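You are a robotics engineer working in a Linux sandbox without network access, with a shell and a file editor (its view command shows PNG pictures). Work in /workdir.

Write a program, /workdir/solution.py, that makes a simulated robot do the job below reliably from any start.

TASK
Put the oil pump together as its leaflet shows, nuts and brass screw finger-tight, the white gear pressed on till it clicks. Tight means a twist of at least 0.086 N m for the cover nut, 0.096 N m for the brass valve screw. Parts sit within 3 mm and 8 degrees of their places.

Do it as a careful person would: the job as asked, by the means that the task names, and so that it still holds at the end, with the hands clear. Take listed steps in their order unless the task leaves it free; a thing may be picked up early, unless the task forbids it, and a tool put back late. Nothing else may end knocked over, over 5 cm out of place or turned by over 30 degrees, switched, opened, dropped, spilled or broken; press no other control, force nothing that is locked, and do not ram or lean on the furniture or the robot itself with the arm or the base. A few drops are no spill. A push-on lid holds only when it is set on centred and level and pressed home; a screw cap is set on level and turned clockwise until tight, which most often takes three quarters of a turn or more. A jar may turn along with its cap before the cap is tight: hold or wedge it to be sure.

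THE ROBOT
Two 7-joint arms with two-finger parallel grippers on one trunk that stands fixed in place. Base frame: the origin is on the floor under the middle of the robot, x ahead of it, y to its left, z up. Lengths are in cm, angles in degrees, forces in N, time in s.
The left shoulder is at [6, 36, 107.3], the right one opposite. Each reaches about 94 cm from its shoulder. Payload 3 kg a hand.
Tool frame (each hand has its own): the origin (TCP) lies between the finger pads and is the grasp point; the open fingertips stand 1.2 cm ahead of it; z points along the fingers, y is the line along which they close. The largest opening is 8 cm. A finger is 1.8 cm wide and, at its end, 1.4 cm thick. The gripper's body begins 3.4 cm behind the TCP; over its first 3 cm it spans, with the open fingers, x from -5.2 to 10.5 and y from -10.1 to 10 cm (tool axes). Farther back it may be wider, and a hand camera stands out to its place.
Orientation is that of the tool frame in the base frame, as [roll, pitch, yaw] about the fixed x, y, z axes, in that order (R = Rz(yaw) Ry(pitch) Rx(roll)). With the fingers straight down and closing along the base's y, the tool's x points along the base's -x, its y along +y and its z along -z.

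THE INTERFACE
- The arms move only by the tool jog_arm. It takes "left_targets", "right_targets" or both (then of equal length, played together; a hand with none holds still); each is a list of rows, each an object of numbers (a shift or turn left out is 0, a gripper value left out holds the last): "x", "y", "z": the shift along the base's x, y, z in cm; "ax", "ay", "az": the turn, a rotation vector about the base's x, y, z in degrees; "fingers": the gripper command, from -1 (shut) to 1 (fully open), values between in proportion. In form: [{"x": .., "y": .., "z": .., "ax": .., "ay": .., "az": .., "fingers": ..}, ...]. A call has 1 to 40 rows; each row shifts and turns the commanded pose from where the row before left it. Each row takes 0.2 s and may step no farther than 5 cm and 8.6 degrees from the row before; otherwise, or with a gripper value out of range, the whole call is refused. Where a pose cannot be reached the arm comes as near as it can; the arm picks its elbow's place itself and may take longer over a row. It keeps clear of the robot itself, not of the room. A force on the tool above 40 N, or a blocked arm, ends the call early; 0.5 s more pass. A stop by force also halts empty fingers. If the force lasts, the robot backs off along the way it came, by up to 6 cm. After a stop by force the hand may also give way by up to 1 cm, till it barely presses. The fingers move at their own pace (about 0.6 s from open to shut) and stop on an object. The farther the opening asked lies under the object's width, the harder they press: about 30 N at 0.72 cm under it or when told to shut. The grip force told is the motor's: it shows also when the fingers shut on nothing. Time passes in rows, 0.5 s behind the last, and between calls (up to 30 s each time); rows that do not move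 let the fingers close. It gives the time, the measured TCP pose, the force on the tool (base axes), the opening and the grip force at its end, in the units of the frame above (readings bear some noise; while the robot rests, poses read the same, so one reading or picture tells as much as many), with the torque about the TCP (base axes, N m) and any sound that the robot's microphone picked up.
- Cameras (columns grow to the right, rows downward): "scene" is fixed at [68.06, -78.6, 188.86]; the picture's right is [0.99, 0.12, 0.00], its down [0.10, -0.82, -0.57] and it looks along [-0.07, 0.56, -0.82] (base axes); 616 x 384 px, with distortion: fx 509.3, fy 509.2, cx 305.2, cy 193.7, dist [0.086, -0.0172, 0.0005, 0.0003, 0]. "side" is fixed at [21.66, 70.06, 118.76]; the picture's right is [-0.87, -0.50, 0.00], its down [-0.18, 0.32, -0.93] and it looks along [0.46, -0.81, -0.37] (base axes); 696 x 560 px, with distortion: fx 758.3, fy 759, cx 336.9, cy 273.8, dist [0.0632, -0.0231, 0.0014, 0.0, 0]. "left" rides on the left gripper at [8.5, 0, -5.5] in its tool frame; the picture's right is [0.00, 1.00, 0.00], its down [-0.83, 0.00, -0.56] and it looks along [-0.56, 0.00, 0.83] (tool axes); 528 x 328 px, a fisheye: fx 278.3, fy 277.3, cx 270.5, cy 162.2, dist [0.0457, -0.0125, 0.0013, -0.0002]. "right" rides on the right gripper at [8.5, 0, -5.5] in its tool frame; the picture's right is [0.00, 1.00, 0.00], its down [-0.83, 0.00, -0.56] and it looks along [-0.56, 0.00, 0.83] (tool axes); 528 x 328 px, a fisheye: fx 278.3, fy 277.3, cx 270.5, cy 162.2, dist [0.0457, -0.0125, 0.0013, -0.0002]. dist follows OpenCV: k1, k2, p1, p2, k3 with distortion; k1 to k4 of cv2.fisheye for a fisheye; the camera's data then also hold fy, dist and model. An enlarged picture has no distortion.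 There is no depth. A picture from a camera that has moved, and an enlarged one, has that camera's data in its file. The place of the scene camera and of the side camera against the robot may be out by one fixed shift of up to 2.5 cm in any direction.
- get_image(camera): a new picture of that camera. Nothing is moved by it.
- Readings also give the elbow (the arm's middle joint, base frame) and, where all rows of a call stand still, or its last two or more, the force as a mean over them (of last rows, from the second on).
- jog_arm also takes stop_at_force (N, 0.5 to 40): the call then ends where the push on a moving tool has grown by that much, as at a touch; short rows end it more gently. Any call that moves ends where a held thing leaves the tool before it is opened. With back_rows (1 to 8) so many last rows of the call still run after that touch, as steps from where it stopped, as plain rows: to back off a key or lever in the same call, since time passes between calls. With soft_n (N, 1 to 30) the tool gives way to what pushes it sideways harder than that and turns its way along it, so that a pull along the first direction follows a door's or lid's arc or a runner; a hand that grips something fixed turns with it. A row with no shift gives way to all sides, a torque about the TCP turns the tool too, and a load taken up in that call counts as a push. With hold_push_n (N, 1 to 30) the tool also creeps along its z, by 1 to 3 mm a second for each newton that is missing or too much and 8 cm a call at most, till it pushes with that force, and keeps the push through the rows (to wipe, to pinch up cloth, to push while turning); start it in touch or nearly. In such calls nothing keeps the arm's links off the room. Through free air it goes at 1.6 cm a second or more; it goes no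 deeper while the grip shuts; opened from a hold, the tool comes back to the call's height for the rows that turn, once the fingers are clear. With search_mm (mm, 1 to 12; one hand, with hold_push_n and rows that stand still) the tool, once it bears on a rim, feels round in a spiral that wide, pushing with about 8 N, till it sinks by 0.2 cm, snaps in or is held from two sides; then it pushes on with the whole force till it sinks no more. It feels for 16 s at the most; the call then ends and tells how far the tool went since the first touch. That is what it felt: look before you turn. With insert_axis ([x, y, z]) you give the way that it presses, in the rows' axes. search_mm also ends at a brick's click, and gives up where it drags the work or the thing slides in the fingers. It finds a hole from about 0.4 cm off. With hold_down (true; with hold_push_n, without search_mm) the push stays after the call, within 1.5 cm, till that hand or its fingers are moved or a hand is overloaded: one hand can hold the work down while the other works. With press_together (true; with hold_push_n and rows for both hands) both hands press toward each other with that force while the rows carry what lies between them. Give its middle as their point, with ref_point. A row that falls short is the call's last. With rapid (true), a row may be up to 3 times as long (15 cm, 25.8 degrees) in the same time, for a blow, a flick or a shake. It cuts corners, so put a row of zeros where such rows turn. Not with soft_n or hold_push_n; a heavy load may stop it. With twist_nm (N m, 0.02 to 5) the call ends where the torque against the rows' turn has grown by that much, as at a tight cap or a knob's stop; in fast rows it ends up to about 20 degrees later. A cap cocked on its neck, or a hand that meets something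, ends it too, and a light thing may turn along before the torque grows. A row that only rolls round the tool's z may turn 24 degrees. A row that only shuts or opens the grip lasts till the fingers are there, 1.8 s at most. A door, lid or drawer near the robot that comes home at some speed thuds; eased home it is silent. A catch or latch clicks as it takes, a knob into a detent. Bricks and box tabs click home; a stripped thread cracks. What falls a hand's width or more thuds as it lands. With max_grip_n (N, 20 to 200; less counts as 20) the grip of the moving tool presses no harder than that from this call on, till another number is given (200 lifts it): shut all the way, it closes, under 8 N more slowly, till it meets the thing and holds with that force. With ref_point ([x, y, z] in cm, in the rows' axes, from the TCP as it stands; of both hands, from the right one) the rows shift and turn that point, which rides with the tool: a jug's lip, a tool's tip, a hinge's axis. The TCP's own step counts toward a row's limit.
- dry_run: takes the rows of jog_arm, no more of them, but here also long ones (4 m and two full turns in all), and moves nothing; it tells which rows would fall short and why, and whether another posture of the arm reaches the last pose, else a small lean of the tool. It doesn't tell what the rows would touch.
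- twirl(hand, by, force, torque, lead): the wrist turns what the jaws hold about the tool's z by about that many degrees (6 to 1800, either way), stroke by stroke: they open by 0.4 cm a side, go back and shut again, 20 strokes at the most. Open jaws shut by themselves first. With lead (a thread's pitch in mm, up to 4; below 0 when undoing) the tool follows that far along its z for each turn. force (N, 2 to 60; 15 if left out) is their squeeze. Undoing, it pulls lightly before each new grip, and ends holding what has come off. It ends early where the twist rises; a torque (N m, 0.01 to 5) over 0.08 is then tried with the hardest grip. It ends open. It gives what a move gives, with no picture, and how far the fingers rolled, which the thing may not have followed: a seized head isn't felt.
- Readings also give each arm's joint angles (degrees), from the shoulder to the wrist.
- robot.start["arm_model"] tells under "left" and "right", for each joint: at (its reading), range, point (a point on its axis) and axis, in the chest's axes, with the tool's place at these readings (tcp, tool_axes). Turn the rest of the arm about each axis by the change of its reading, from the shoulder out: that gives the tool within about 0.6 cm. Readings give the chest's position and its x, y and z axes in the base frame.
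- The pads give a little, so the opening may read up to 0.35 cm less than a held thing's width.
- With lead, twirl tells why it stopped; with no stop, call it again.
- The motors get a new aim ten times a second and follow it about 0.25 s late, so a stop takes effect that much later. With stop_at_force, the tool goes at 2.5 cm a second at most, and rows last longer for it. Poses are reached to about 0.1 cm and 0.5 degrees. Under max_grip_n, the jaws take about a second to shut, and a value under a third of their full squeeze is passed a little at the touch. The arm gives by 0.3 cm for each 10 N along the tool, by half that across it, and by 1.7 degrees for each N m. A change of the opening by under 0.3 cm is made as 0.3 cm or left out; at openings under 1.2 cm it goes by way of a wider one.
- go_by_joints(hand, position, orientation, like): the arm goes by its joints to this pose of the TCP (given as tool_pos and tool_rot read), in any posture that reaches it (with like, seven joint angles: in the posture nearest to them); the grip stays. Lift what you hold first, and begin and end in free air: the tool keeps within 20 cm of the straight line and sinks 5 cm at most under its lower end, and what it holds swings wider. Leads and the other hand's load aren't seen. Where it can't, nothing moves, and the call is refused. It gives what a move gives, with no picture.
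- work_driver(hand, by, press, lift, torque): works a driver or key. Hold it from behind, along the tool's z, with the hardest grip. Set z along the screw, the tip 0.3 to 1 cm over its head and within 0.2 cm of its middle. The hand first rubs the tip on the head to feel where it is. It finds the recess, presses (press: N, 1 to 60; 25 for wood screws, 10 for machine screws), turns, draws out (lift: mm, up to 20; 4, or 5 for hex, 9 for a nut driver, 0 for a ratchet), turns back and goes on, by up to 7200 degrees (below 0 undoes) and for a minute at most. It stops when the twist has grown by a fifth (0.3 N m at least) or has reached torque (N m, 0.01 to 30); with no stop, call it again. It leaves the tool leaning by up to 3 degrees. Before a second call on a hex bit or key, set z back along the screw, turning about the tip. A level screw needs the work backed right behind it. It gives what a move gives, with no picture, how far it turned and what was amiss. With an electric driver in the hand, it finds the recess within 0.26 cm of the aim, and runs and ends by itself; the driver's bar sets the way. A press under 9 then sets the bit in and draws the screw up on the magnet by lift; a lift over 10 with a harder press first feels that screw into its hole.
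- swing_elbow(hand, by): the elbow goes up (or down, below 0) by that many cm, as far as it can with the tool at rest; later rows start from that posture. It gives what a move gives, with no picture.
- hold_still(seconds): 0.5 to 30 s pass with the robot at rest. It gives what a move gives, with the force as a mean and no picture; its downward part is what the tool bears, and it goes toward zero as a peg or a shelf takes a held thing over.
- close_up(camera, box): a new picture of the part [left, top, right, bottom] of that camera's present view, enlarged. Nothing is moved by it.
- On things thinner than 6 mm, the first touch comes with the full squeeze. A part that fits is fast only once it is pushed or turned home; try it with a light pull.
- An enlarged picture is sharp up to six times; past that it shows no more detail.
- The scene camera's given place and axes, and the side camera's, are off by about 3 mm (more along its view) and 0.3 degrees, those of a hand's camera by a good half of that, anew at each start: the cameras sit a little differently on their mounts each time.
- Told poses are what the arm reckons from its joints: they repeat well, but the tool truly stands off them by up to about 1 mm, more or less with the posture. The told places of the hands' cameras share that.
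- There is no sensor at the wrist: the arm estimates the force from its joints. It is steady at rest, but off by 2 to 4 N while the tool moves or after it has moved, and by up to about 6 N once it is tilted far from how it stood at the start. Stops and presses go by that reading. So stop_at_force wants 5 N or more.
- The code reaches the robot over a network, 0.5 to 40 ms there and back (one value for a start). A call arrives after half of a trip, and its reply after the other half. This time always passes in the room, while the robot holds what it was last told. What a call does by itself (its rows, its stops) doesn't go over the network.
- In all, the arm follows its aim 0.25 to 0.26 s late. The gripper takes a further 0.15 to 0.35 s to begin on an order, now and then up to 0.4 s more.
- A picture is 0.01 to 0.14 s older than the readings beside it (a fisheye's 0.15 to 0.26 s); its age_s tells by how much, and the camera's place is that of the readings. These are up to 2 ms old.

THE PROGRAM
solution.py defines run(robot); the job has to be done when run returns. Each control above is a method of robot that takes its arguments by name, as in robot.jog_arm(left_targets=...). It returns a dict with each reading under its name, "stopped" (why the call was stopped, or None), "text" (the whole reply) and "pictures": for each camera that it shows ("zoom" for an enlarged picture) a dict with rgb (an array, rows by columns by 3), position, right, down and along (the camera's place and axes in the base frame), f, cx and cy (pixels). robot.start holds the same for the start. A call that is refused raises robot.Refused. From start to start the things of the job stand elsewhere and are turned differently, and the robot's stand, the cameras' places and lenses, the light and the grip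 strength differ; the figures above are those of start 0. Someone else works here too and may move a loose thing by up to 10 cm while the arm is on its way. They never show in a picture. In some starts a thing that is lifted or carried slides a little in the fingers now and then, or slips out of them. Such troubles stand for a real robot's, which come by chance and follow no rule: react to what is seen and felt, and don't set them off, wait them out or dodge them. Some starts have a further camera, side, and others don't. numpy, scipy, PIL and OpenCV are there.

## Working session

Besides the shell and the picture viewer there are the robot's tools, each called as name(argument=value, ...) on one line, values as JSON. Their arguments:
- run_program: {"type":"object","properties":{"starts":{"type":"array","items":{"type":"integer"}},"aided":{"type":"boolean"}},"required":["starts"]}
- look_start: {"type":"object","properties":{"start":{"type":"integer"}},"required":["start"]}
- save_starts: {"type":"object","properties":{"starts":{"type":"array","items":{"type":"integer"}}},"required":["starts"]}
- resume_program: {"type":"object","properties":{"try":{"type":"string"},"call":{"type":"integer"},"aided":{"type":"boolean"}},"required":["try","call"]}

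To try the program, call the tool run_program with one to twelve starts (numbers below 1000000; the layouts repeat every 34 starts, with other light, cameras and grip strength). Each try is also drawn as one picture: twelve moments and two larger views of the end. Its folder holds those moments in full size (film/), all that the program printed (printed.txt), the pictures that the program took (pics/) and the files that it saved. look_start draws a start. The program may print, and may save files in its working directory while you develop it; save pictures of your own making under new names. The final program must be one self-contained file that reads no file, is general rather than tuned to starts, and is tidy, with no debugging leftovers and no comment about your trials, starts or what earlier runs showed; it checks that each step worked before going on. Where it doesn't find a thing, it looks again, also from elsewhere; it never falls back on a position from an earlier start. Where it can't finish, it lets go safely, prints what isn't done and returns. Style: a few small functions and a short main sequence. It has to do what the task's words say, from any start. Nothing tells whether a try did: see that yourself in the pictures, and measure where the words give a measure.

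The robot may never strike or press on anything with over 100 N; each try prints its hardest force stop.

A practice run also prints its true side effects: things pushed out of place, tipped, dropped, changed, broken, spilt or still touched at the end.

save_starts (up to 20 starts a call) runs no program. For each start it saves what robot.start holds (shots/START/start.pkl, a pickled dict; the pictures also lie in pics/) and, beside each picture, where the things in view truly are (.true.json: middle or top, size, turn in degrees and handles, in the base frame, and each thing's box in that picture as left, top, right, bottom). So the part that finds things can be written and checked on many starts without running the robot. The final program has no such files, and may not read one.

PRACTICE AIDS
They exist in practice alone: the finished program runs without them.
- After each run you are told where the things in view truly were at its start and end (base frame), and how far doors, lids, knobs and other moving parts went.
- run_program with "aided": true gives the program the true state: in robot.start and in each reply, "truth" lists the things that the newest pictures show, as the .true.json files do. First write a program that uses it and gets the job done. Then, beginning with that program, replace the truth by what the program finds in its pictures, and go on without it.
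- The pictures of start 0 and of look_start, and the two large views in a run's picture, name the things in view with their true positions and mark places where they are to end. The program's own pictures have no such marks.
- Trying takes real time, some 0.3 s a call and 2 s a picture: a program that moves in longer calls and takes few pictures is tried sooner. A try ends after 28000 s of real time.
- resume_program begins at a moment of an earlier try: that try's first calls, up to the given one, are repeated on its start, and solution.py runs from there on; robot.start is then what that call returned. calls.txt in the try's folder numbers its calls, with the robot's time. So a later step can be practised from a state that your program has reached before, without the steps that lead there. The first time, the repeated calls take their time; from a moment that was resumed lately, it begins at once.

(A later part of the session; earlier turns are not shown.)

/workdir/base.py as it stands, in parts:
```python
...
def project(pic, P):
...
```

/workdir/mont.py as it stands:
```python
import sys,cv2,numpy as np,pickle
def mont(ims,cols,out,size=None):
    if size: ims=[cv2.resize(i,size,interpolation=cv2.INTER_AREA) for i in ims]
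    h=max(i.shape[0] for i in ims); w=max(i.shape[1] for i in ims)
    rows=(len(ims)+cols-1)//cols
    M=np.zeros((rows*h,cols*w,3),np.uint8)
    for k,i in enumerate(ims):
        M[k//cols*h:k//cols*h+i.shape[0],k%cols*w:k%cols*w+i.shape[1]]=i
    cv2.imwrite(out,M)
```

View /workdir/v/a.png

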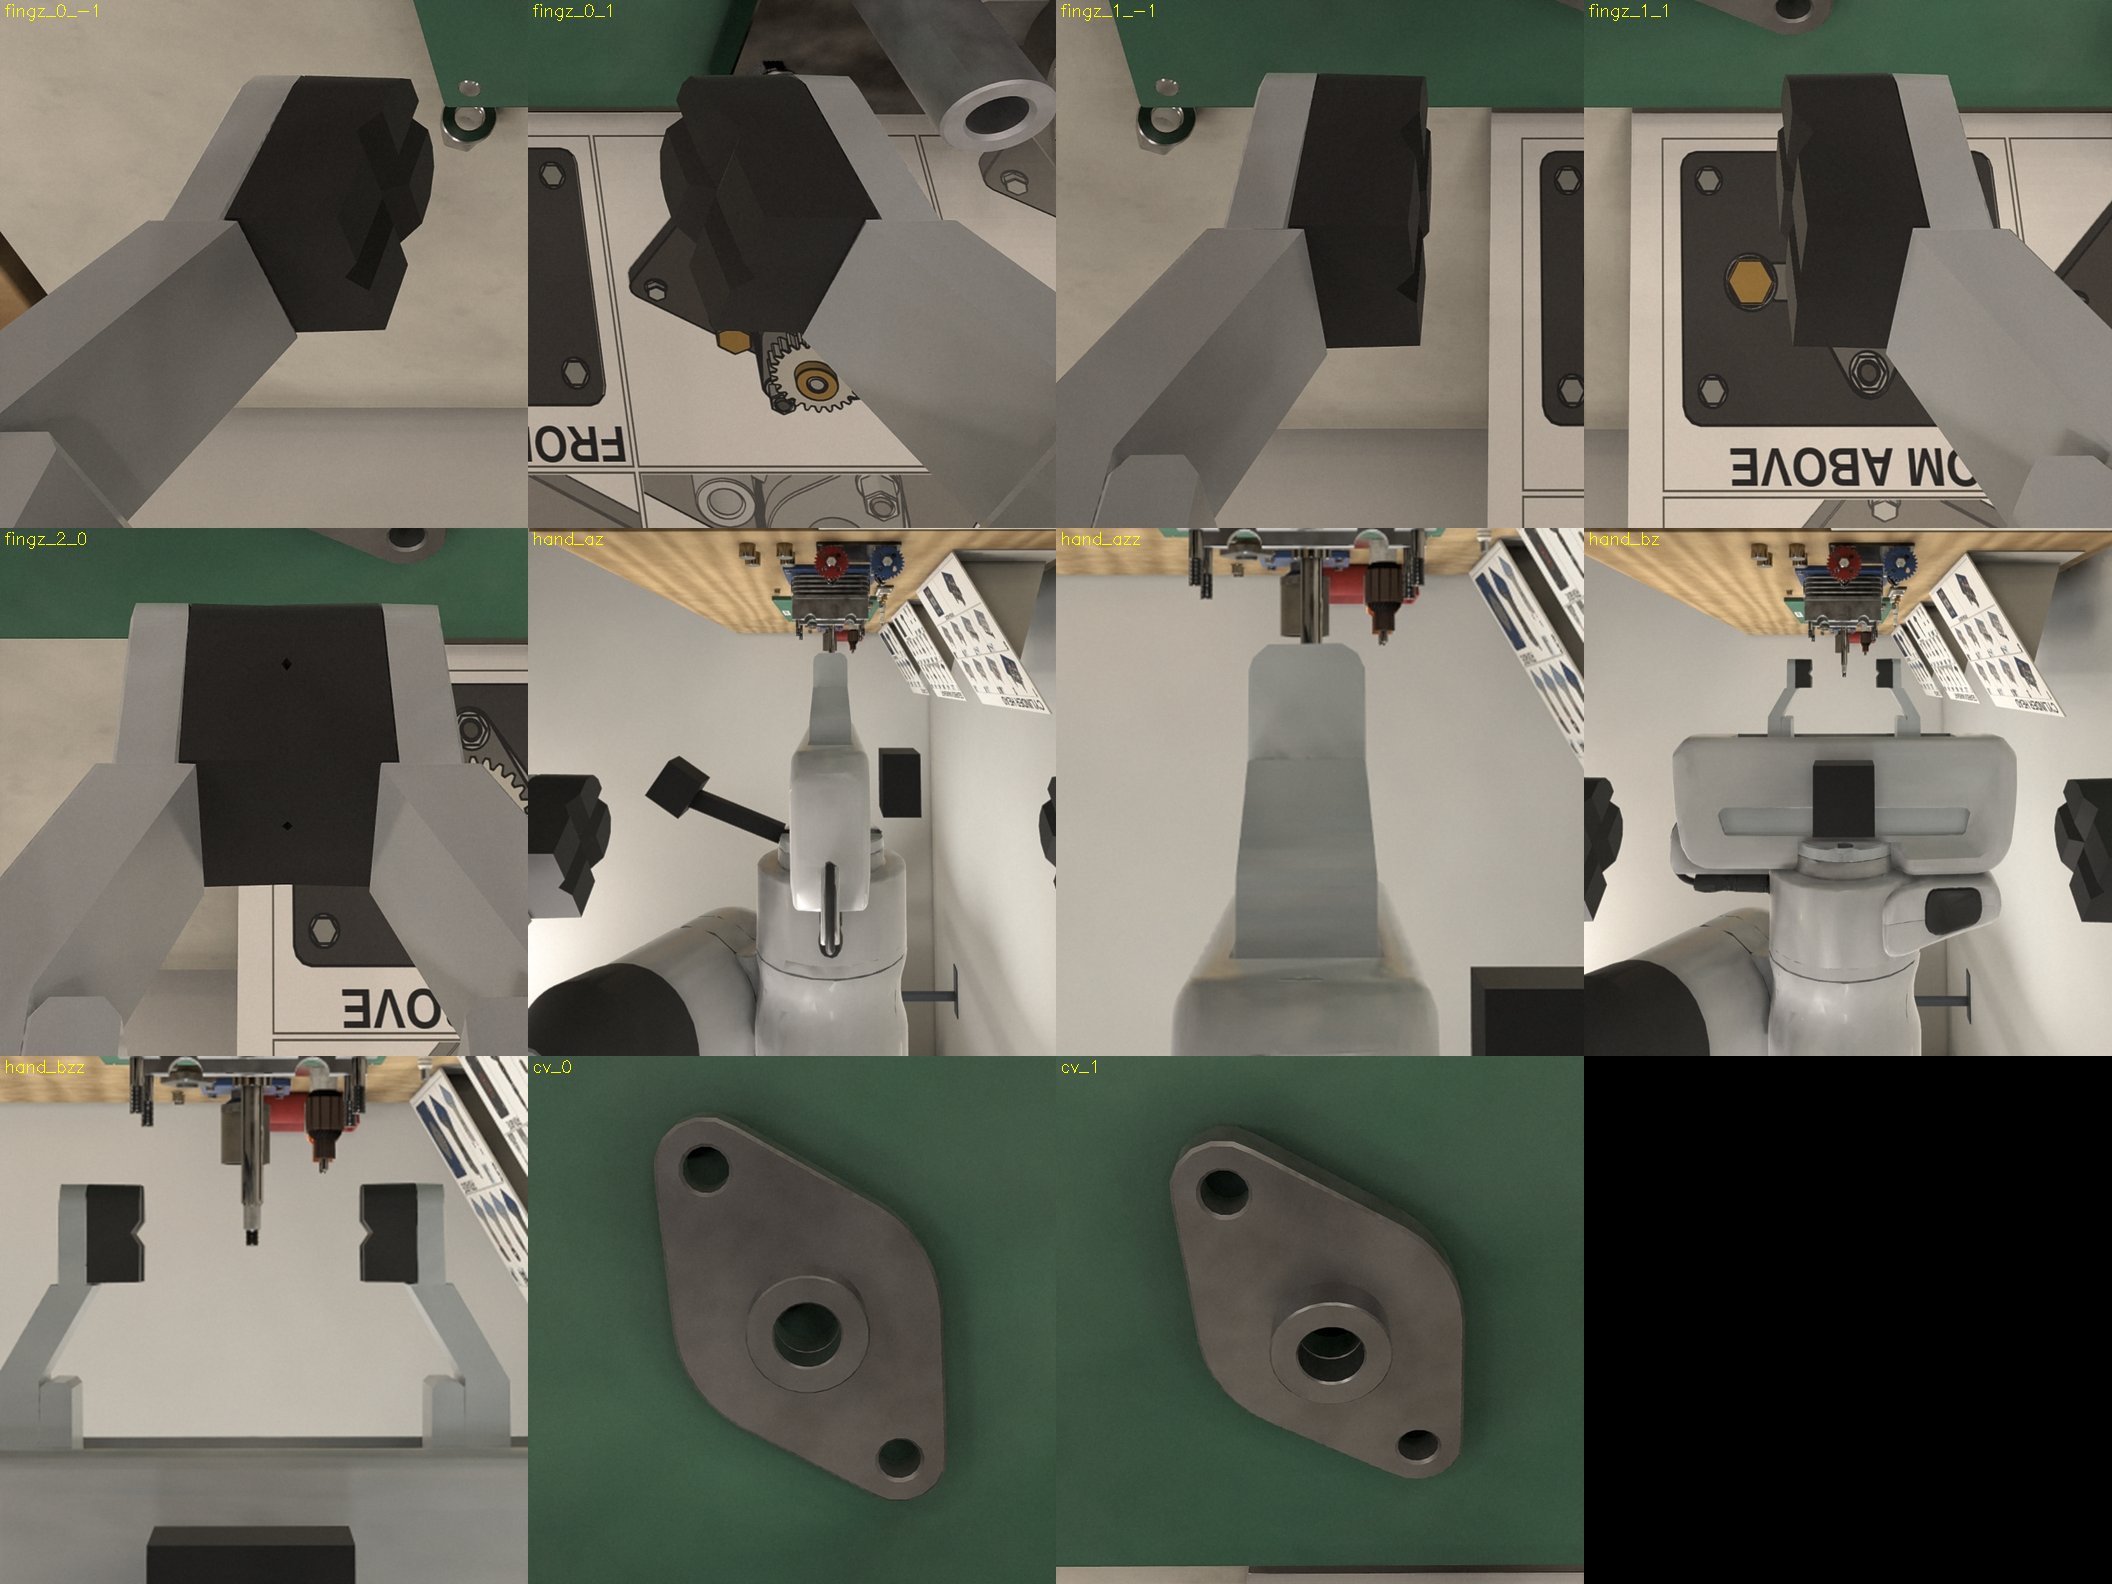

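View /workdir/v/b.png

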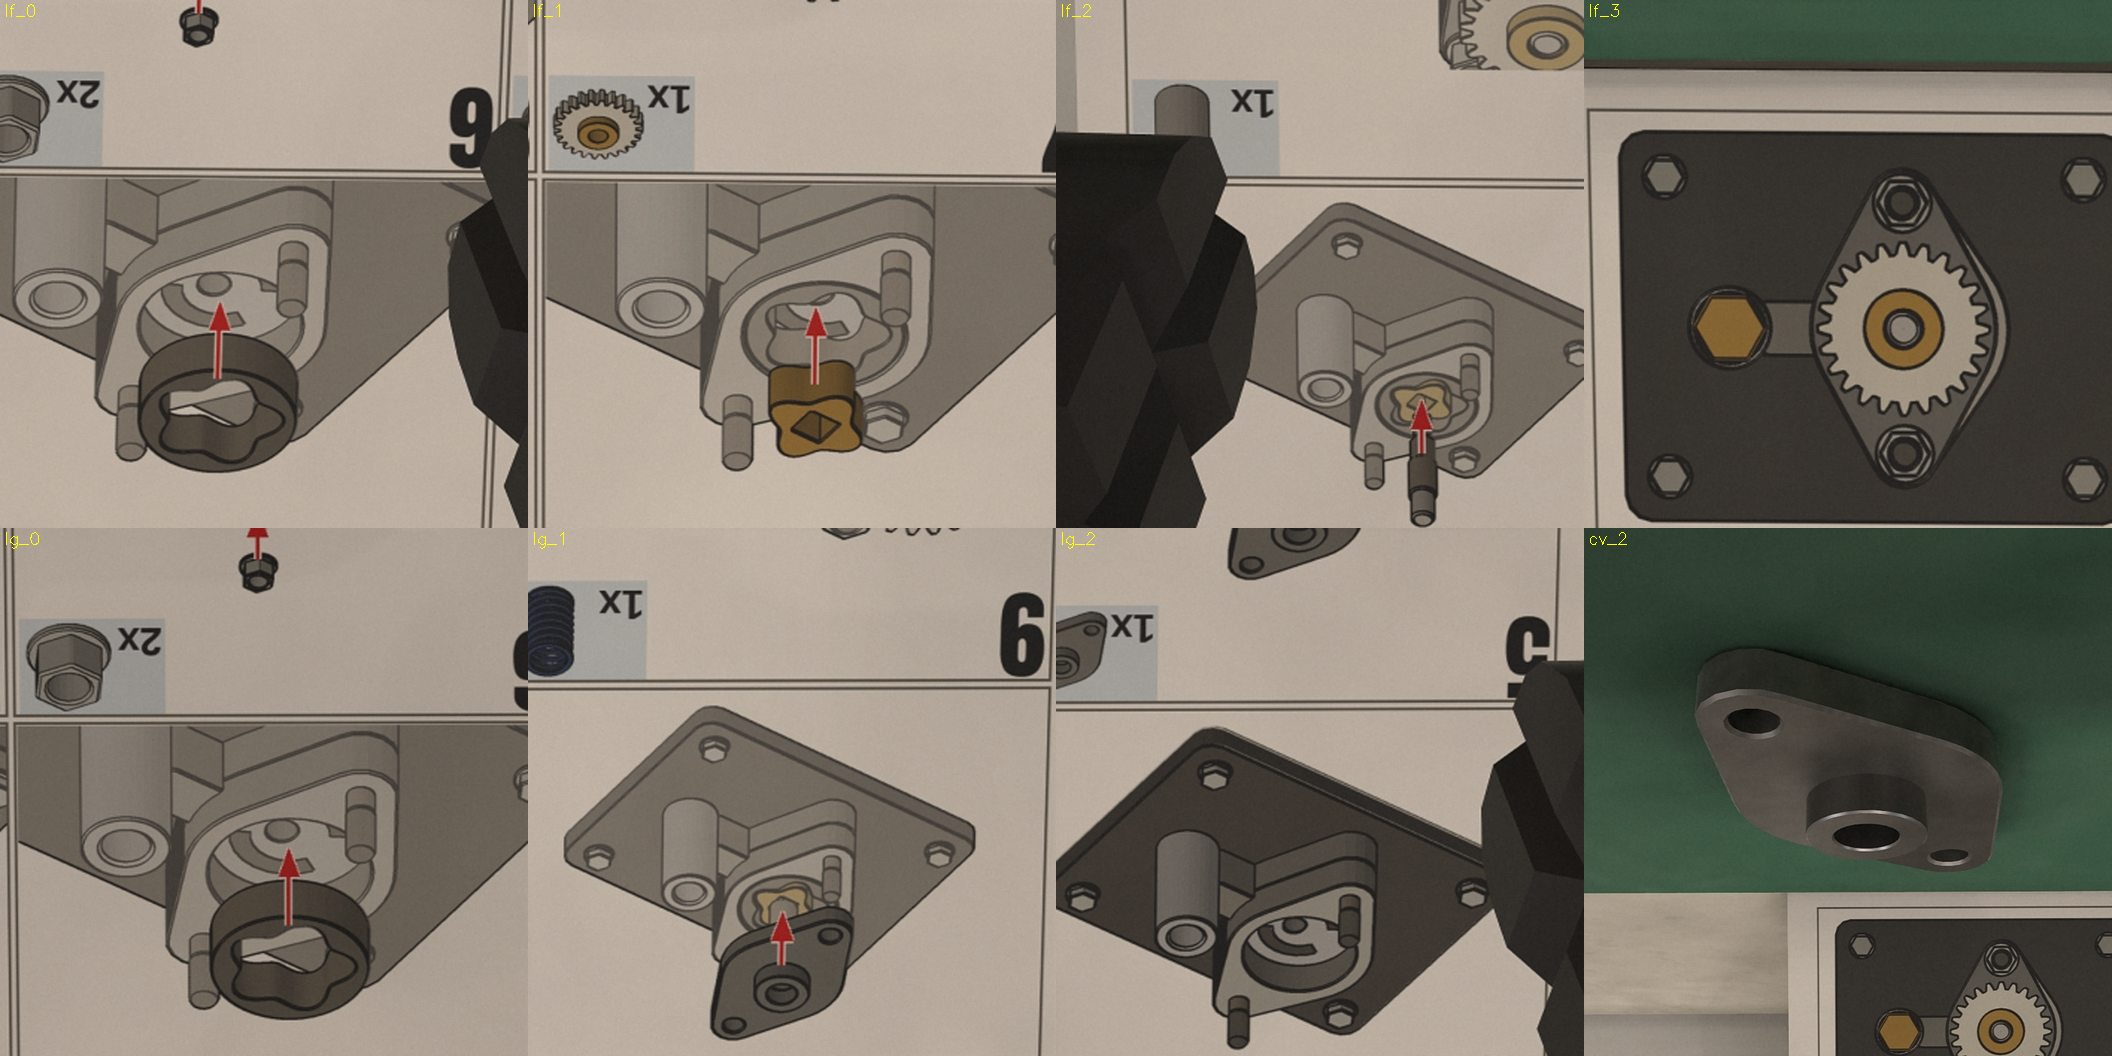

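```bash
cd /workdir; cat > dev.py <<'E'
import numpy as np, pickle, cv2, glob
from base import project
from mont import mont
def load(run,name):
    d=glob.glob(f'runs/{run:03d}_*')[0]
    return pickle.load(open(f'{d}/{name}.pkl','rb'))
def ray(p,u,v):
    d=p['along']+p['right']*(u-p['cx'])/p['f']+p['down']*(v-p['cy'])/p['f']
    return d/np.linalg.norm(d)
def tri(obs):
    A=np.zeros((3,3)); b=np.zeros(3)
    for p,u,v in obs:
        d=ray(p,u,v); M=np.eye(3)-np.outer(d,d); A+=M; b+=M@p['position']
    X=np.linalg.solve(A,b)
    return X.round(2),[np.round(project(p,X)[0]-[u,v],1).tolist() for p,u,v in obs]
def onz(p,u,v,z):
    d=ray(p,u,v); return (p['position']+d*(z-p['position'][2])/d[2]).round(2)
def ortho(p,c,half,z,n=500):
    g=np.linspace(half,-half,n); X,Y=np.meshgrid(g,g,indexing='ij')
    P=np.stack([X+c[0],Y+c[1],np.full_like(X,z)],-1).reshape(-1,3)
    uv=project(p,P).reshape(n,n,2).astype(np.float32)
    return cv2.remap(p['rgb'],uv[...,0],uv[...,1],cv2.INTER_LINEAR)[:,:,::-1].copy()
E
python3 -c "
from dev import *
b=[load(4,'body_%d'%i) for i in (2,3,4,5)]
print('near',tri([(b[0],196,137),(b[1],390,175),(b[2],77,258),(b[3],191,232)]))
print('far',tri([(b[0],209,411),(b[1],88,316),(b[2],371,392),(b[3],211,364)]))
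print('pocket',tri([(b[0],220,233),(b[1],239,203),(b[2],240,265),(b[3],216,222)]))
print('hole',tri([(b[0],212,208),(b[1],235,170),(b[2],236,244)]))
print('valve',tri([(b[1],91,40),(b[2],133,463)]))
print('bolt',tri([(b[0],400,320),(b[1],200,355),(b[3],402,220)]))
print('bolt2',tri([(b[0],435,25),(b[1],477,232),(b[3],465,20)]))
print({k:v for k,v in b[0].items() if k not in ('rgb','truth')})
"

```

```text
near (array([72.09, -4.28, 81.04]), [[2.3, -0.5], [4.5, -5.1], [3.9, 8.4], [4.9, -2.2]])
far (array([79.25, -4.37, 80.97]), [[1.0, 0.8], [1.4, -2.7], [0.4, 4.7], [2.5, -1.8]])
pocket (array([75.66, -4.09, 78.85]), [[0.6, 2.5], [2.8, -2.8], [0.7, 5.6], [3.8, -3.5]])
hole (array([75.67, -4.3 , 77.56]), [[2.7, 0.3], [2.7, -3.8], [2.5, 3.4]])
valve (array([75.62, -9.24, 80.75]), [[4.0, -2.8], [3.1, 2.1]])
bolt (array([79.99,  0.77, 76.53]), [[-1.1, -0.1], [-0.4, -1.8], [2.4, 1.3]])
bolt2 (array([71.5,  0.8, 76.7]), [[-0.8, 4.6], [2.5, -1.2], [0.6, -1.9]])
{'position': array([65.52, -2.99, 94.97]), 'right': array([2.3e-03, 1.0e+00, 6.0e-04]), 'down': array([ 0.8293, -0.0023,  0.5588]), 'along': array([ 5.588e-01, -8.000e-04, -8.293e-01]), 'f': 813.8, 'cx': 267.1, 'cy': 261.2, 'age_s': 0.194}
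```

```bash
mkdir -p /workdir/src; cd /workdir; cat > src/a_geom.py <<'E'
import cv2
import numpy as np
from scipy.spatial.transform import Rotation

# ---------------------------------------------------------------- poses (4 x 4, cm and degrees)

UP = np.array([0., 0., 1.])


def pose(at=(0, 0, 0), turn=(0, 0, 0)):
    """The pose at a point, turned by a rotation vector."""
    T = np.eye(4)
    T[:3, :3] = cv2.Rodrigues(np.radians(np.array(turn, float)))[0]
    T[:3, 3] = at
    return T


def spin(degrees):
    return pose(turn=(0, 0, degrees))


def inv(T):
    return np.linalg.inv(T)


def carry(T, points):
    return np.asarray(points) @ T[:3, :3].T + T[:3, 3]


def turn_between(A, B):
    """The rotation vector, in base axes, that turns A into B."""
    return Rotation.from_matrix(B[:3, :3] @ A[:3, :3].T).as_rotvec(degrees=True)


def tilt(T):
    return np.degrees(np.arccos(np.clip(T[2, 2], -1, 1)))


def heading(T):
    return np.degrees(np.arctan2(T[1, 0] - T[0, 1], T[0, 0] + T[1, 1]))


def wrap(degrees, period=360):
    return (degrees + period / 2) % period - period / 2


def unit(v):
    return v / np.maximum(np.linalg.norm(v, axis=-1, keepdims=True), 1e-9)


# ---------------------------------------------------------------- shapes, built of bevelled prisms

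ANGLES = np.radians(np.arange(360))
RAYS = np.stack([np.cos(ANGLES), np.sin(ANGLES)], 1)


def disc(diameter):
    return np.full(360, diameter / 2)


def polygon(sides, across_flats):
    """A regular polygon with a flat facing x."""
    return across_flats / 2 / np.cos(wrap(ANGLES, 2 * np.pi / sides))


def hull(*circles):
    """The convex hull of circles (x, y, radius)."""
    support = np.max([RAYS @ (x, y) + r for x, y, r in circles], 0)
    return np.min(support / np.maximum(RAYS @ RAYS.T, 1e-6), 1)


def slab(x, y, corner=0.):
    return hull(*[(i * (x / 2 - corner), j * (y / 2 - corner), corner) for i in (-1, 1) for j in (-1, 1)])


def lobed(count, *harmonics):
    """An outline with one of its lobes toward x."""
    return sum(a * np.cos(k * count * ANGLES) for k, a in enumerate(harmonics))


class Prism:
    """An outline (its radius at each degree) drawn out along z: a solid, or a hole in the solids."""

    def __init__(self, radii, z0, z1, bevel=(0, 0), at=(0, 0), hole=False):
        self.radii, self.z0, self.z1, self.bevel, self.hole = radii, z0, z1, bevel, hole
        self.at = np.array(at, float)
        self.outline = radii[:, None] * RAYS + self.at
        self.tangent = unit(np.roll(self.outline, -1, 0) - np.roll(self.outline, 1, 0))
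        self.normal = self.tangent[:, ::-1] * (1, -1)
        self.slant = (-1 if hole else 1) / np.maximum((self.normal * RAYS).sum(1), .5)

    def contains(self, p, slack):
        x, y, z = p[:, 0] - self.at[0], p[:, 1] - self.at[1], p[:, 2]
        rho = np.hypot(x, y)
        inside = (z > self.z0 - slack) & (z < self.z1 + slack) & (rho < self.radii.max() + .3)
        near = np.flatnonzero(inside)
        i = np.rint(np.degrees(np.arctan2(y[near], x[near]))).astype(int) % 360
        cut = np.maximum(self.bevel[0] - (z[near] - self.z0), self.bevel[1] - (self.z1 - z[near])).clip(0)
        inside[near] = rho[near] < self.radii[i] - cut * self.slant[i] + slack * np.abs(self.slant[i])
        return inside

    def rims(self, spacing):
        """Points and tangents along the edges of both ends."""
        run = np.cumsum(np.linalg.norm(self.outline - np.roll(self.outline, 1, 0), axis=1))
        i = np.unique(np.searchsorted(run, np.arange(0, run[-1], spacing)))
        low, high = self.bevel
        for z, cut in sorted({(self.z0, low), (self.z0 + low, 0), (self.z1 - high, 0), (self.z1, high)}):
            xy = self.outline[i] - (cut * self.slant[i])[:, None] * RAYS[i]
            yield np.c_[xy, np.full(len(i), z), self.tangent[i], np.zeros(len(i))]

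    def flanks(self, eye, spacing):
        """Points and tangents along the lines where the side turns away from the eye."""
        facing = ((eye[:2] - self.outline) * self.normal).sum(1) > 0
        z = np.arange(self.z0 + self.bevel[0] + spacing / 2, self.z1 - self.bevel[1], spacing)
        for i in np.flatnonzero(facing != np.roll(facing, 1)):
            yield np.c_[np.tile(self.outline[i], (len(z), 1)), z, np.tile(UP, (len(z), 1))]


class Shape:
    def __init__(self, *prisms, spacing=.1):
        self.prisms, self.spacing = prisms, spacing
        self.rims = np.concatenate([rim for p in prisms for rim in p.rims(spacing)])
        self.size = np.linalg.norm(np.ptp(self.rims[:, :3], axis=0))

    def contains(self, points, slack=-.012):
        inside = np.zeros(len(points), bool)
        for p in self.prisms:
            if p.hole:
                inside[inside] = ~p.contains(points[inside], -slack)
            else:
                inside |= p.contains(points, slack)
        return inside

    def hides(self, points, eye, slack=-.012):
        steps = np.geomspace(.04, self.size + 1, 20)
        rays = points[:, None] + unit(eye - points)[:, None] * steps[:, None]
        return self.contains(rays.reshape(-1, 3), slack).reshape(len(points), -1).any(1)

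    def edges(self, eye, stride=1):
        """The edge points and tangents seen from the eye, all in the shape's own frame."""
        flanks = [line for p in self.prisms for line in p.flanks(eye, self.spacing)]
        edges = np.concatenate([self.rims] + flanks)[::stride]
        return edges[~self.hides(edges[:, :3], eye)]
E
cat > src/b_vision.py <<'E'


# ---------------------------------------------------------------- fitting shapes to pictures

class View:
    """An enlarged (distortion-free) picture with its camera's pose and its colour gradients."""

    def __init__(self, picture, mount=np.eye(4), covers=()):
        told = np.eye(4)
        told[:3] = np.stack([picture[k] for k in ('right', 'down', 'along', 'position')], 1)
        self.camera = told @ mount
        self.f, self.centre = picture['f'], np.array([picture['cx'], picture['cy']])
        self.rgb, self.covers = picture['rgb'], list(covers)
        smooth = cv2.GaussianBlur(np.sqrt(self.rgb.astype(np.float32) + 6), (0, 0), .9)
        self.gx, self.gy = (cv2.Sobel(smooth, -1, *d, scale=1 / 8) for d in ((1, 0), (0, 1)))

    @property
    def eye(self):
        return self.camera[:3, 3]

    def pixels(self, points):
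        p = (points - self.eye) @ self.camera[:3, :3]
        return self.f * p[..., :2] / p[..., 2:] + self.centre

    def ray(self, pixel):
        return unit(self.camera[:3, :3] @ np.r_[(pixel - self.centre) / self.f, 1])

    def scale(self, point):
        """Pixels to the centimetre at this point."""
        return self.f / np.linalg.norm(point - self.eye)

    def shows(self, pixels, margin=3):
        return ((pixels > margin) & (pixels < np.array(self.rgb.shape[1::-1]) - 1 - margin)).all(-1)

    def edges(self, shape, T, stride=1):
        """The points of the shape's visible edges, their pixels and their normals in the picture."""
        edges = shape.edges(carry(inv(T), self.eye), stride)
        points, tangents = carry(T, edges[:, :3]), edges[:, 3:] @ T[:3, :3].T
        pixels = self.pixels(points)
        seen = self.shows(pixels)
        for cover, C in self.covers:
            if cover is not shape:
                seen[seen] = ~cover.hides(carry(inv(C), points[seen]), carry(inv(C), self.eye))
        along = unit(self.pixels(points + .01 * tangents) - pixels)
        return points[seen], pixels[seen], along[seen, ::-1] * (1, -1)

    def crossings(self, pixels, normals, reach):
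        """The offsets and strengths of the picture's edges that cross each normal."""
        s = np.arange(-int(reach) - 2, int(reach) + 3, dtype=float)
        at = (pixels[:, None] + s[:, None] * normals[:, None]).astype(np.float32)
        gx, gy = (cv2.remap(g, at, None, cv2.INTER_LINEAR) for g in (self.gx, self.gy))
        nx, ny = normals[:, :1, None], normals[:, 1:, None]
        across, along = np.linalg.norm(gx * nx + gy * ny, axis=2), np.linalg.norm(gx * ny - gy * nx, axis=2)
        a, g, b = across[:, :-2], across[:, 1:-1], across[:, 2:]
        peak = (g > a) & (g >= b) & (g > 2 * along[:, 1:-1])
        return s[1:-1] + peak * .5 * (a - b) / np.minimum(a - 2 * g + b, -1e-6), peak * g ** 2 / (g ** 2 + .15 ** 2)


def agreement(shape, T, views, width=1.3):
    """How much of the shape's outline the pictures show: 0 to 1."""
    hits = [np.zeros(20)]
    for view in views:
        _, pixels, normals = view.edges(shape, T)
        if len(pixels):
            offsets, strengths = view.crossings(pixels, normals, 3 * width)
            hits.append((strengths * np.exp(-.5 * (offsets / width) ** 2)).max(1))
    return np.concatenate(hits).mean()


def pulls(offsets, strengths, moved, width):
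    """Where the nearby edges draw each outline point, and how surely."""
    w = strengths * np.exp(-.5 * ((offsets - moved[:, None]) / width) ** 2)
    total = w.sum(1)
    return (w * offsets).sum(1) / (total + 1e-9), total / (total + .15)


def refine(shape, T, views, slack, blurs=(.1, .05, .025, 0), prior=None):
    """Slides the shape onto the pictures' edges. It may stray from the prior pose by about slack:
    cm along and degrees about the prior's x, y and z. Blurs (cm) run from coarse to fine."""
    prior = T if prior is None else prior
    axes, firmness = prior[:3, :3], np.diag(1 / np.array(slack, float) ** 2)
    for blur in blurs:
        rows = []
        for view in views:
            points, pixels, normals = view.edges(shape, T, 2 if blur > .04 else 1)
            if len(points):
                width = max(blur * view.scale(T[:3, 3]), .9)
                moves = [np.tile(a, (len(points), 1)) for a in axes.T]
                moves += [np.radians(np.cross(a, points - T[:3, 3])) for a in axes.T]
                J = np.stack([((view.pixels(points + .01 * m) - pixels) * normals).sum(1) * 100 for m in moves], 1)
                rows.append((J, width, *view.crossings(pixels, normals, 3 * width)))
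        strayed, step = np.r_[T[:3, 3] - prior[:3, 3], turn_between(prior, T)].reshape(2, 3) @ axes, np.zeros(6)
        for _ in range(8):
            A, b = firmness.copy(), -firmness @ strayed.ravel()
            for J, width, offsets, strengths in rows:
                aim, sure = pulls(offsets, strengths, J @ step, width)
                weighted = J.T * sure / (10 * width ** 2)
                A, b = A + weighted @ J, b + weighted @ aim
            step = np.linalg.solve(A, b)
        T = pose(T[:3, 3] + axes @ step[:3], axes @ step[3:]) @ pose(-T[:3, 3]) @ T
    return T
E
cat > core.py <<'E'
for _f in ['a_geom','b_vision']:
    exec(compile(open(f'/workdir/src/{_f}.py').read(),_f,'exec'))
def draw(view,items,scale=1):
    im=cv2.resize(view.rgb[:,:,::-1].copy(),None,fx=scale,fy=scale,interpolation=cv2.INTER_CUBIC)
    for shape,T in items:
        _,px,_=view.edges(shape,T)
        for u in px:
            cv2.circle(im,tuple(np.rint(((u+.5)*scale-.5)*8).astype(int).tolist()),6,(0,0,255),-1,cv2.LINE_AA,3)
    return im
E
python3 -c "
from dev import *
ims=[]
o=load(4,'or0_0'); ims.append(ortho(o,[62.7,-18],2.5,76.6))
o=load(4,'ir_0'); ims.append(ortho(o,[74.9,28.8],2.5,75.4))
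o=load(4,'g0_0'); ims.append(ortho(o,[63.2,-32.1],2.5,76.6))
o=load(4,'n0_0'); ims.append(ortho(o,[66.6,-9],1.25,76.3))
o=load(4,'bs_0'); ims.append(ortho(o,[65.6,12.1],1.25,77.1))
o=load(4,'body_2'); ims.append(ortho(o,[75.7,-4.3],5,78.9))
o=load(5,'cv_0'); ims.append(ortho(o,[74.5,-23.8],5,76.1))
o=load(4,'pocket_1'); ims.append(ortho(o,[75.7,-4.3],2.5,77.5))
for i in ims:
    for k in range(0,500,50): cv2.line(i,(k,245),(k,255),(0,0,255)); cv2.line(i,(245,k),(255,k),(0,0,255))
mont(ims,4,'v/a.png')
"

```

```text
(no output)
```

View /workdir/v/a.png

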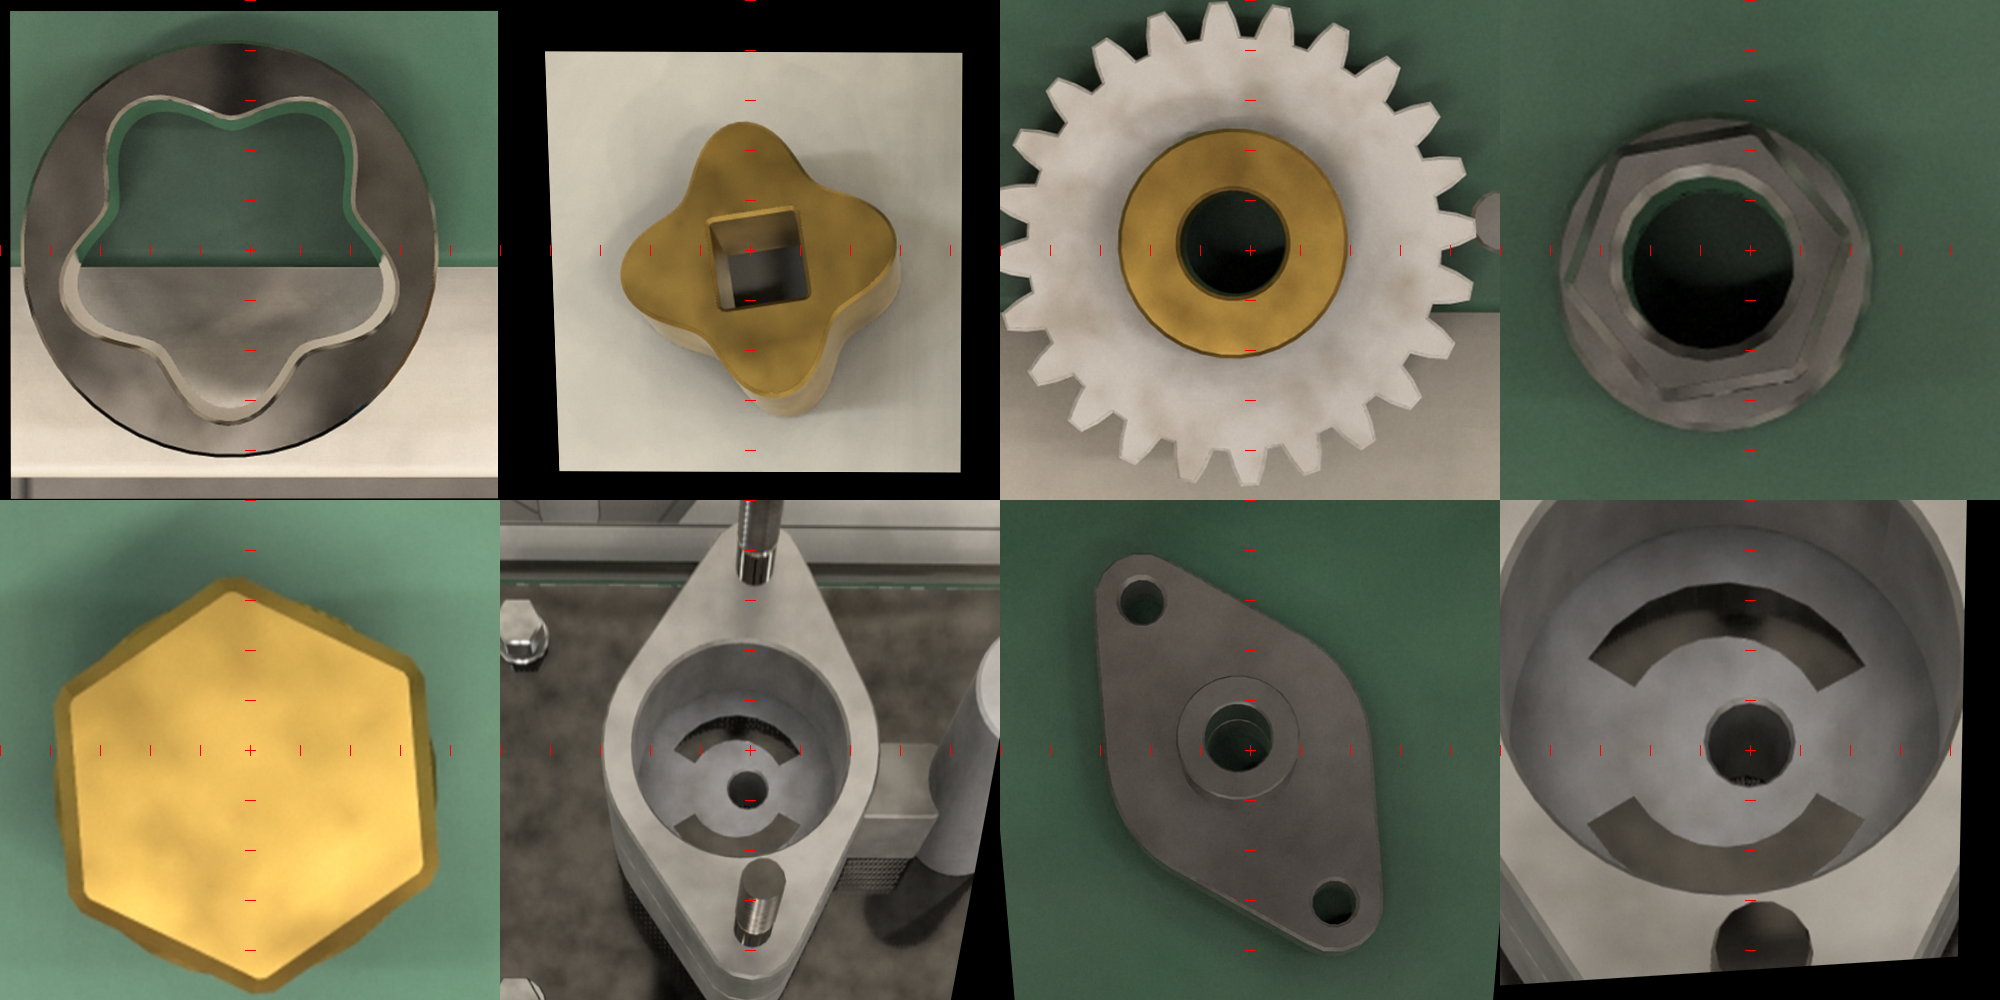

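```bash
cd /workdir; cat > ba.py <<'E'
from core import *
from dev import load,mont
from scipy.spatial import cKDTree
def ba(objs, iters=(.12,.08,.05,.03,.02,.01,.005,0,0), mounts=None, vprior=(.04,.06), dprior=.1, verbose=True):
    """objs: list of dict(make, dims(dict), free(list), T, pics[(hand,pic)], slack)"""
    mounts=mounts or {}
    for o in objs:
        o.setdefault('free',list(o['dims'])); o['d0']=dict(o['dims']); o['T0']=o['T'].copy()
        o['views']=[View(p) for h,p in o['pics']]; o['told']=[v.camera.copy() for v in o['views']]
        o['err']=[np.zeros(6) for _ in o['pics']]
        for h,p in o['pics']: mounts.setdefault(h,np.zeros(6))
    n=0; mi={}
    for h in mounts: mi[h]=n; n+=6
    for o in objs:
        o['i']=n; n+=6+len(o['free'])+6*len(o['pics'])
    for blur in iters:
        rows=[]; pri=np.zeros(n); cur=np.zeros(n)
        for h in mounts: pri[mi[h]:mi[h]+6]=[.2,.2,.3,.2,.2,.2]; cur[mi[h]:mi[h]+6]=mounts[h]
        for o in objs:
            sh=o['make'](**o['dims']); T=o['T']; i=o['i']; nd=len(o['free'])
            pri[i:i+6]=o.get('slack',[1,1,.05,.05,.05,20]); cur[i:i+6]=np.r_[T[:3,3]-o['T0'][:3,3],turn_between(o['T0'],T)]
            pri[i+6:i+6+nd]=dprior; cur[i+6:i+6+nd]=[o['dims'][k]-o['d0'][k] for k in o['free']]
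            eps=.008
            per=[]
            for k in o['free']:
                d=dict(o['dims']); d[k]+=eps; s=o['make'](**d); per.append(s)
            for j,(v,(h,_)) in enumerate(zip(o['views'],o['pics'])):
                e=o['err'][j]; m=mounts[h]
                v.camera=o['told'][j]@pose(m[:3],m[3:])@pose(e[:3],e[3:])
                P,px,nr=v.edges(sh,T)
                if len(P)<5: continue
                w=max(blur*v.scale(T[:3,3]),.9)
                def col(M): return ((v.pixels(P+.01*M)-px)*nr).sum(1)*100
                J=np.zeros((len(P),n))
                for a in range(3):
                    ax=np.eye(3)[a]
                    J[:,i+a]=col(np.tile(ax,(len(P),1))); J[:,i+3+a]=col(np.radians(np.cross(ax,P-T[:3,3])))
                    ax=v.camera[:3,a]
                    c1=-col(np.tile(ax,(len(P),1))); c2=-col(np.radians(np.cross(ax,P-v.eye)))
                    for b in (mi[h],i+6+nd+6*j): J[:,b+a]=c1; J[:,b+3+a]=c2
                eye=carry(inv(T),v.eye); Pl=carry(inv(T),P)
                for a,s in enumerate(per):
                    E=np.concatenate([s.rims]+[l for p in s.prisms for l in p.flanks(eye,s.spacing)])
                    _,ix=cKDTree(E[:,:3]).query(Pl)
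                    D=E[ix,:3]-Pl; D-=E[ix,3:]*(D*E[ix,3:]).sum(1,keepdims=True)
                    D[np.linalg.norm(D,axis=1)>2.5*eps]=0
                    J[:,i+6+a]=col(D@T[:3,:3].T/eps)
                b=i+6+nd+6*j; pri[b:b+6]=[vprior[0]]*3+[vprior[1]]*3; cur[b:b+6]=e
                rows.append((J,w,*v.crossings(px,nr,3*w)))
        pri[pri==0]=1
        step=np.zeros(n)
        for _ in range(8):
            A=np.diag(1/pri**2); b=-cur/pri**2
            for J,w,of,st in rows:
                aim,sure=pulls(of,st,J@step,w); W=J.T*sure/(4*w*w); A=A+W@J; b=b+W@aim
            step=np.linalg.solve(A,b)
        sd=np.sqrt(np.diag(np.linalg.inv(A)))
        for h in mounts: mounts[h]=mounts[h]+step[mi[h]:mi[h]+6]
        for o in objs:
            i=o['i']; nd=len(o['free']); T=o['T']
            o['T']=pose(T[:3,3]+step[i:i+3],step[i+3:i+6])@pose(-T[:3,3])@T
            for a,k in enumerate(o['free']): o['dims'][k]+=step[i+6+a]
            o['sd']=dict(zip(o['free'],sd[i+6:i+6+nd]))
            for j in range(len(o['pics'])): o['err'][j]=o['err'][j]+step[i+6+nd+6*j:i+12+nd+6*j]
    for o in objs:
        sh=o['make'](**o['dims']); o['shape']=sh
        for j,(v,(h,_)) in enumerate(zip(o['views'],o['pics'])):
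            e=o['err'][j]; m=mounts[h]; v.camera=o['told'][j]@pose(m[:3],m[3:])@pose(e[:3],e[3:])
        if verbose:
            print(o['name'],o['T'][:3,3].round(2),round(heading(o['T']),1),round(tilt(o['T']),1),'agree',[round(agreement(sh,o['T'],[v]),2) for v in o['views']])
            print('    ',', '.join('%s=%.3f'%(k,o['dims'][k])+('(%.0f)'%(o['sd'][k]*1000) if k in o['sd'] else '') for k in o['dims']))
            print('     err',np.abs(np.array(o['err'])).max(0).round(3))
    for h in mounts: print(h,mounts[h].round(3),sd[mi[h]:mi[h]+6].round(3))
    return mounts
def show(objs,out,cols=4,scale=1):
    mont([draw(v,[(o['shape'],o['T'])],scale) for o in objs for v in o['views']],cols,out)
E
cat > fit1.py <<'E'
from ba import *
def body(R,ex,r,sx,zt,zm,bv,pd,zp,pb,hd,sd,zs,vy,vd,vb,vz,vbv,px,py,pc,pz):
    return Shape(Prism(hull((0,0,R),(sx,-ex,r),(-sx,-ex,r)),zm,zt,(0,bv),(0,ex)),
       Prism(disc(pd),zp,zt,(0,pb),(0,ex),True),Prism(disc(hd),zp-1,zp,(0,.04),hole=True),
       Prism(disc(sd),zt,zs,(0,0),(sx,0)),Prism(disc(sd),zt,zs,(0,0),(-sx,0)),
       Prism(disc(vd),1.,vz,(0,.08),(0,vy)),Prism(disc(vb),1.,vz,(0,vbv),(0,vy),True),
       Prism(slab(px,py,.8),0,pz,(0,.05),(0,pc)))
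B=dict(R=2.75,ex=.22,r=1.05,sx=3.6,zt=3.8,zm=2.4,bv=.05,pd=4.25,zp=2.38,pb=.05,hd=.82,sd=.8,zs=6.05,vy=-4.9,vd=2.3,vb=1.25,vz=5.6,vbv=.1,px=11.2,py=14.6,pc=-.7,pz=.7)
objs=[dict(name='body',make=body,dims=B,T=pose([75.7,-4.3,75.2]),pics=[('left',load(4,n)) for n in ['body_0','body_2','body_3','body_4','body_5','pocket_1','valve_0']])]
if __name__=='__main__':
    ba(objs,iters=(.2,.15,.12,.08,.05,.03,.02,.01,0,0),dprior=.2); show(objs,'v/a.png')
E
time python3 fit1.py
```

```text
body [75.69 -4.16 75.24] -0.1 0.0 agree [np.float64(0.72), np.float64(0.69), np.float64(0.72), np.float64(0.73), np.float64(0.72), np.float64(0.62), np.float64(0.66)]
     R=2.781(4), ex=0.261(2), r=0.948(2), sx=3.655(5), zt=3.738(13), zm=2.287(14), bv=-0.057(2), pd=4.455(6), zp=2.341(14), pb=-0.056(2), hd=0.830(4), sd=0.767(3), zs=5.922(16), vy=-5.076(8), vd=2.454(5), vb=1.301(4), vz=5.639(15), vbv=0.107(3), px=11.403(17), py=14.841(22), pc=-0.794(5), pz=0.940(14)
     err [0.068 0.057 0.118 0.104 0.111 0.103]
left [ 0.116 -0.036 -0.419 -0.142  0.189 -0.215] [0.037 0.036 0.047 0.048 0.068 0.088]
real	0m7.237s
user	0m8.745s
sys	0m0.132s
```

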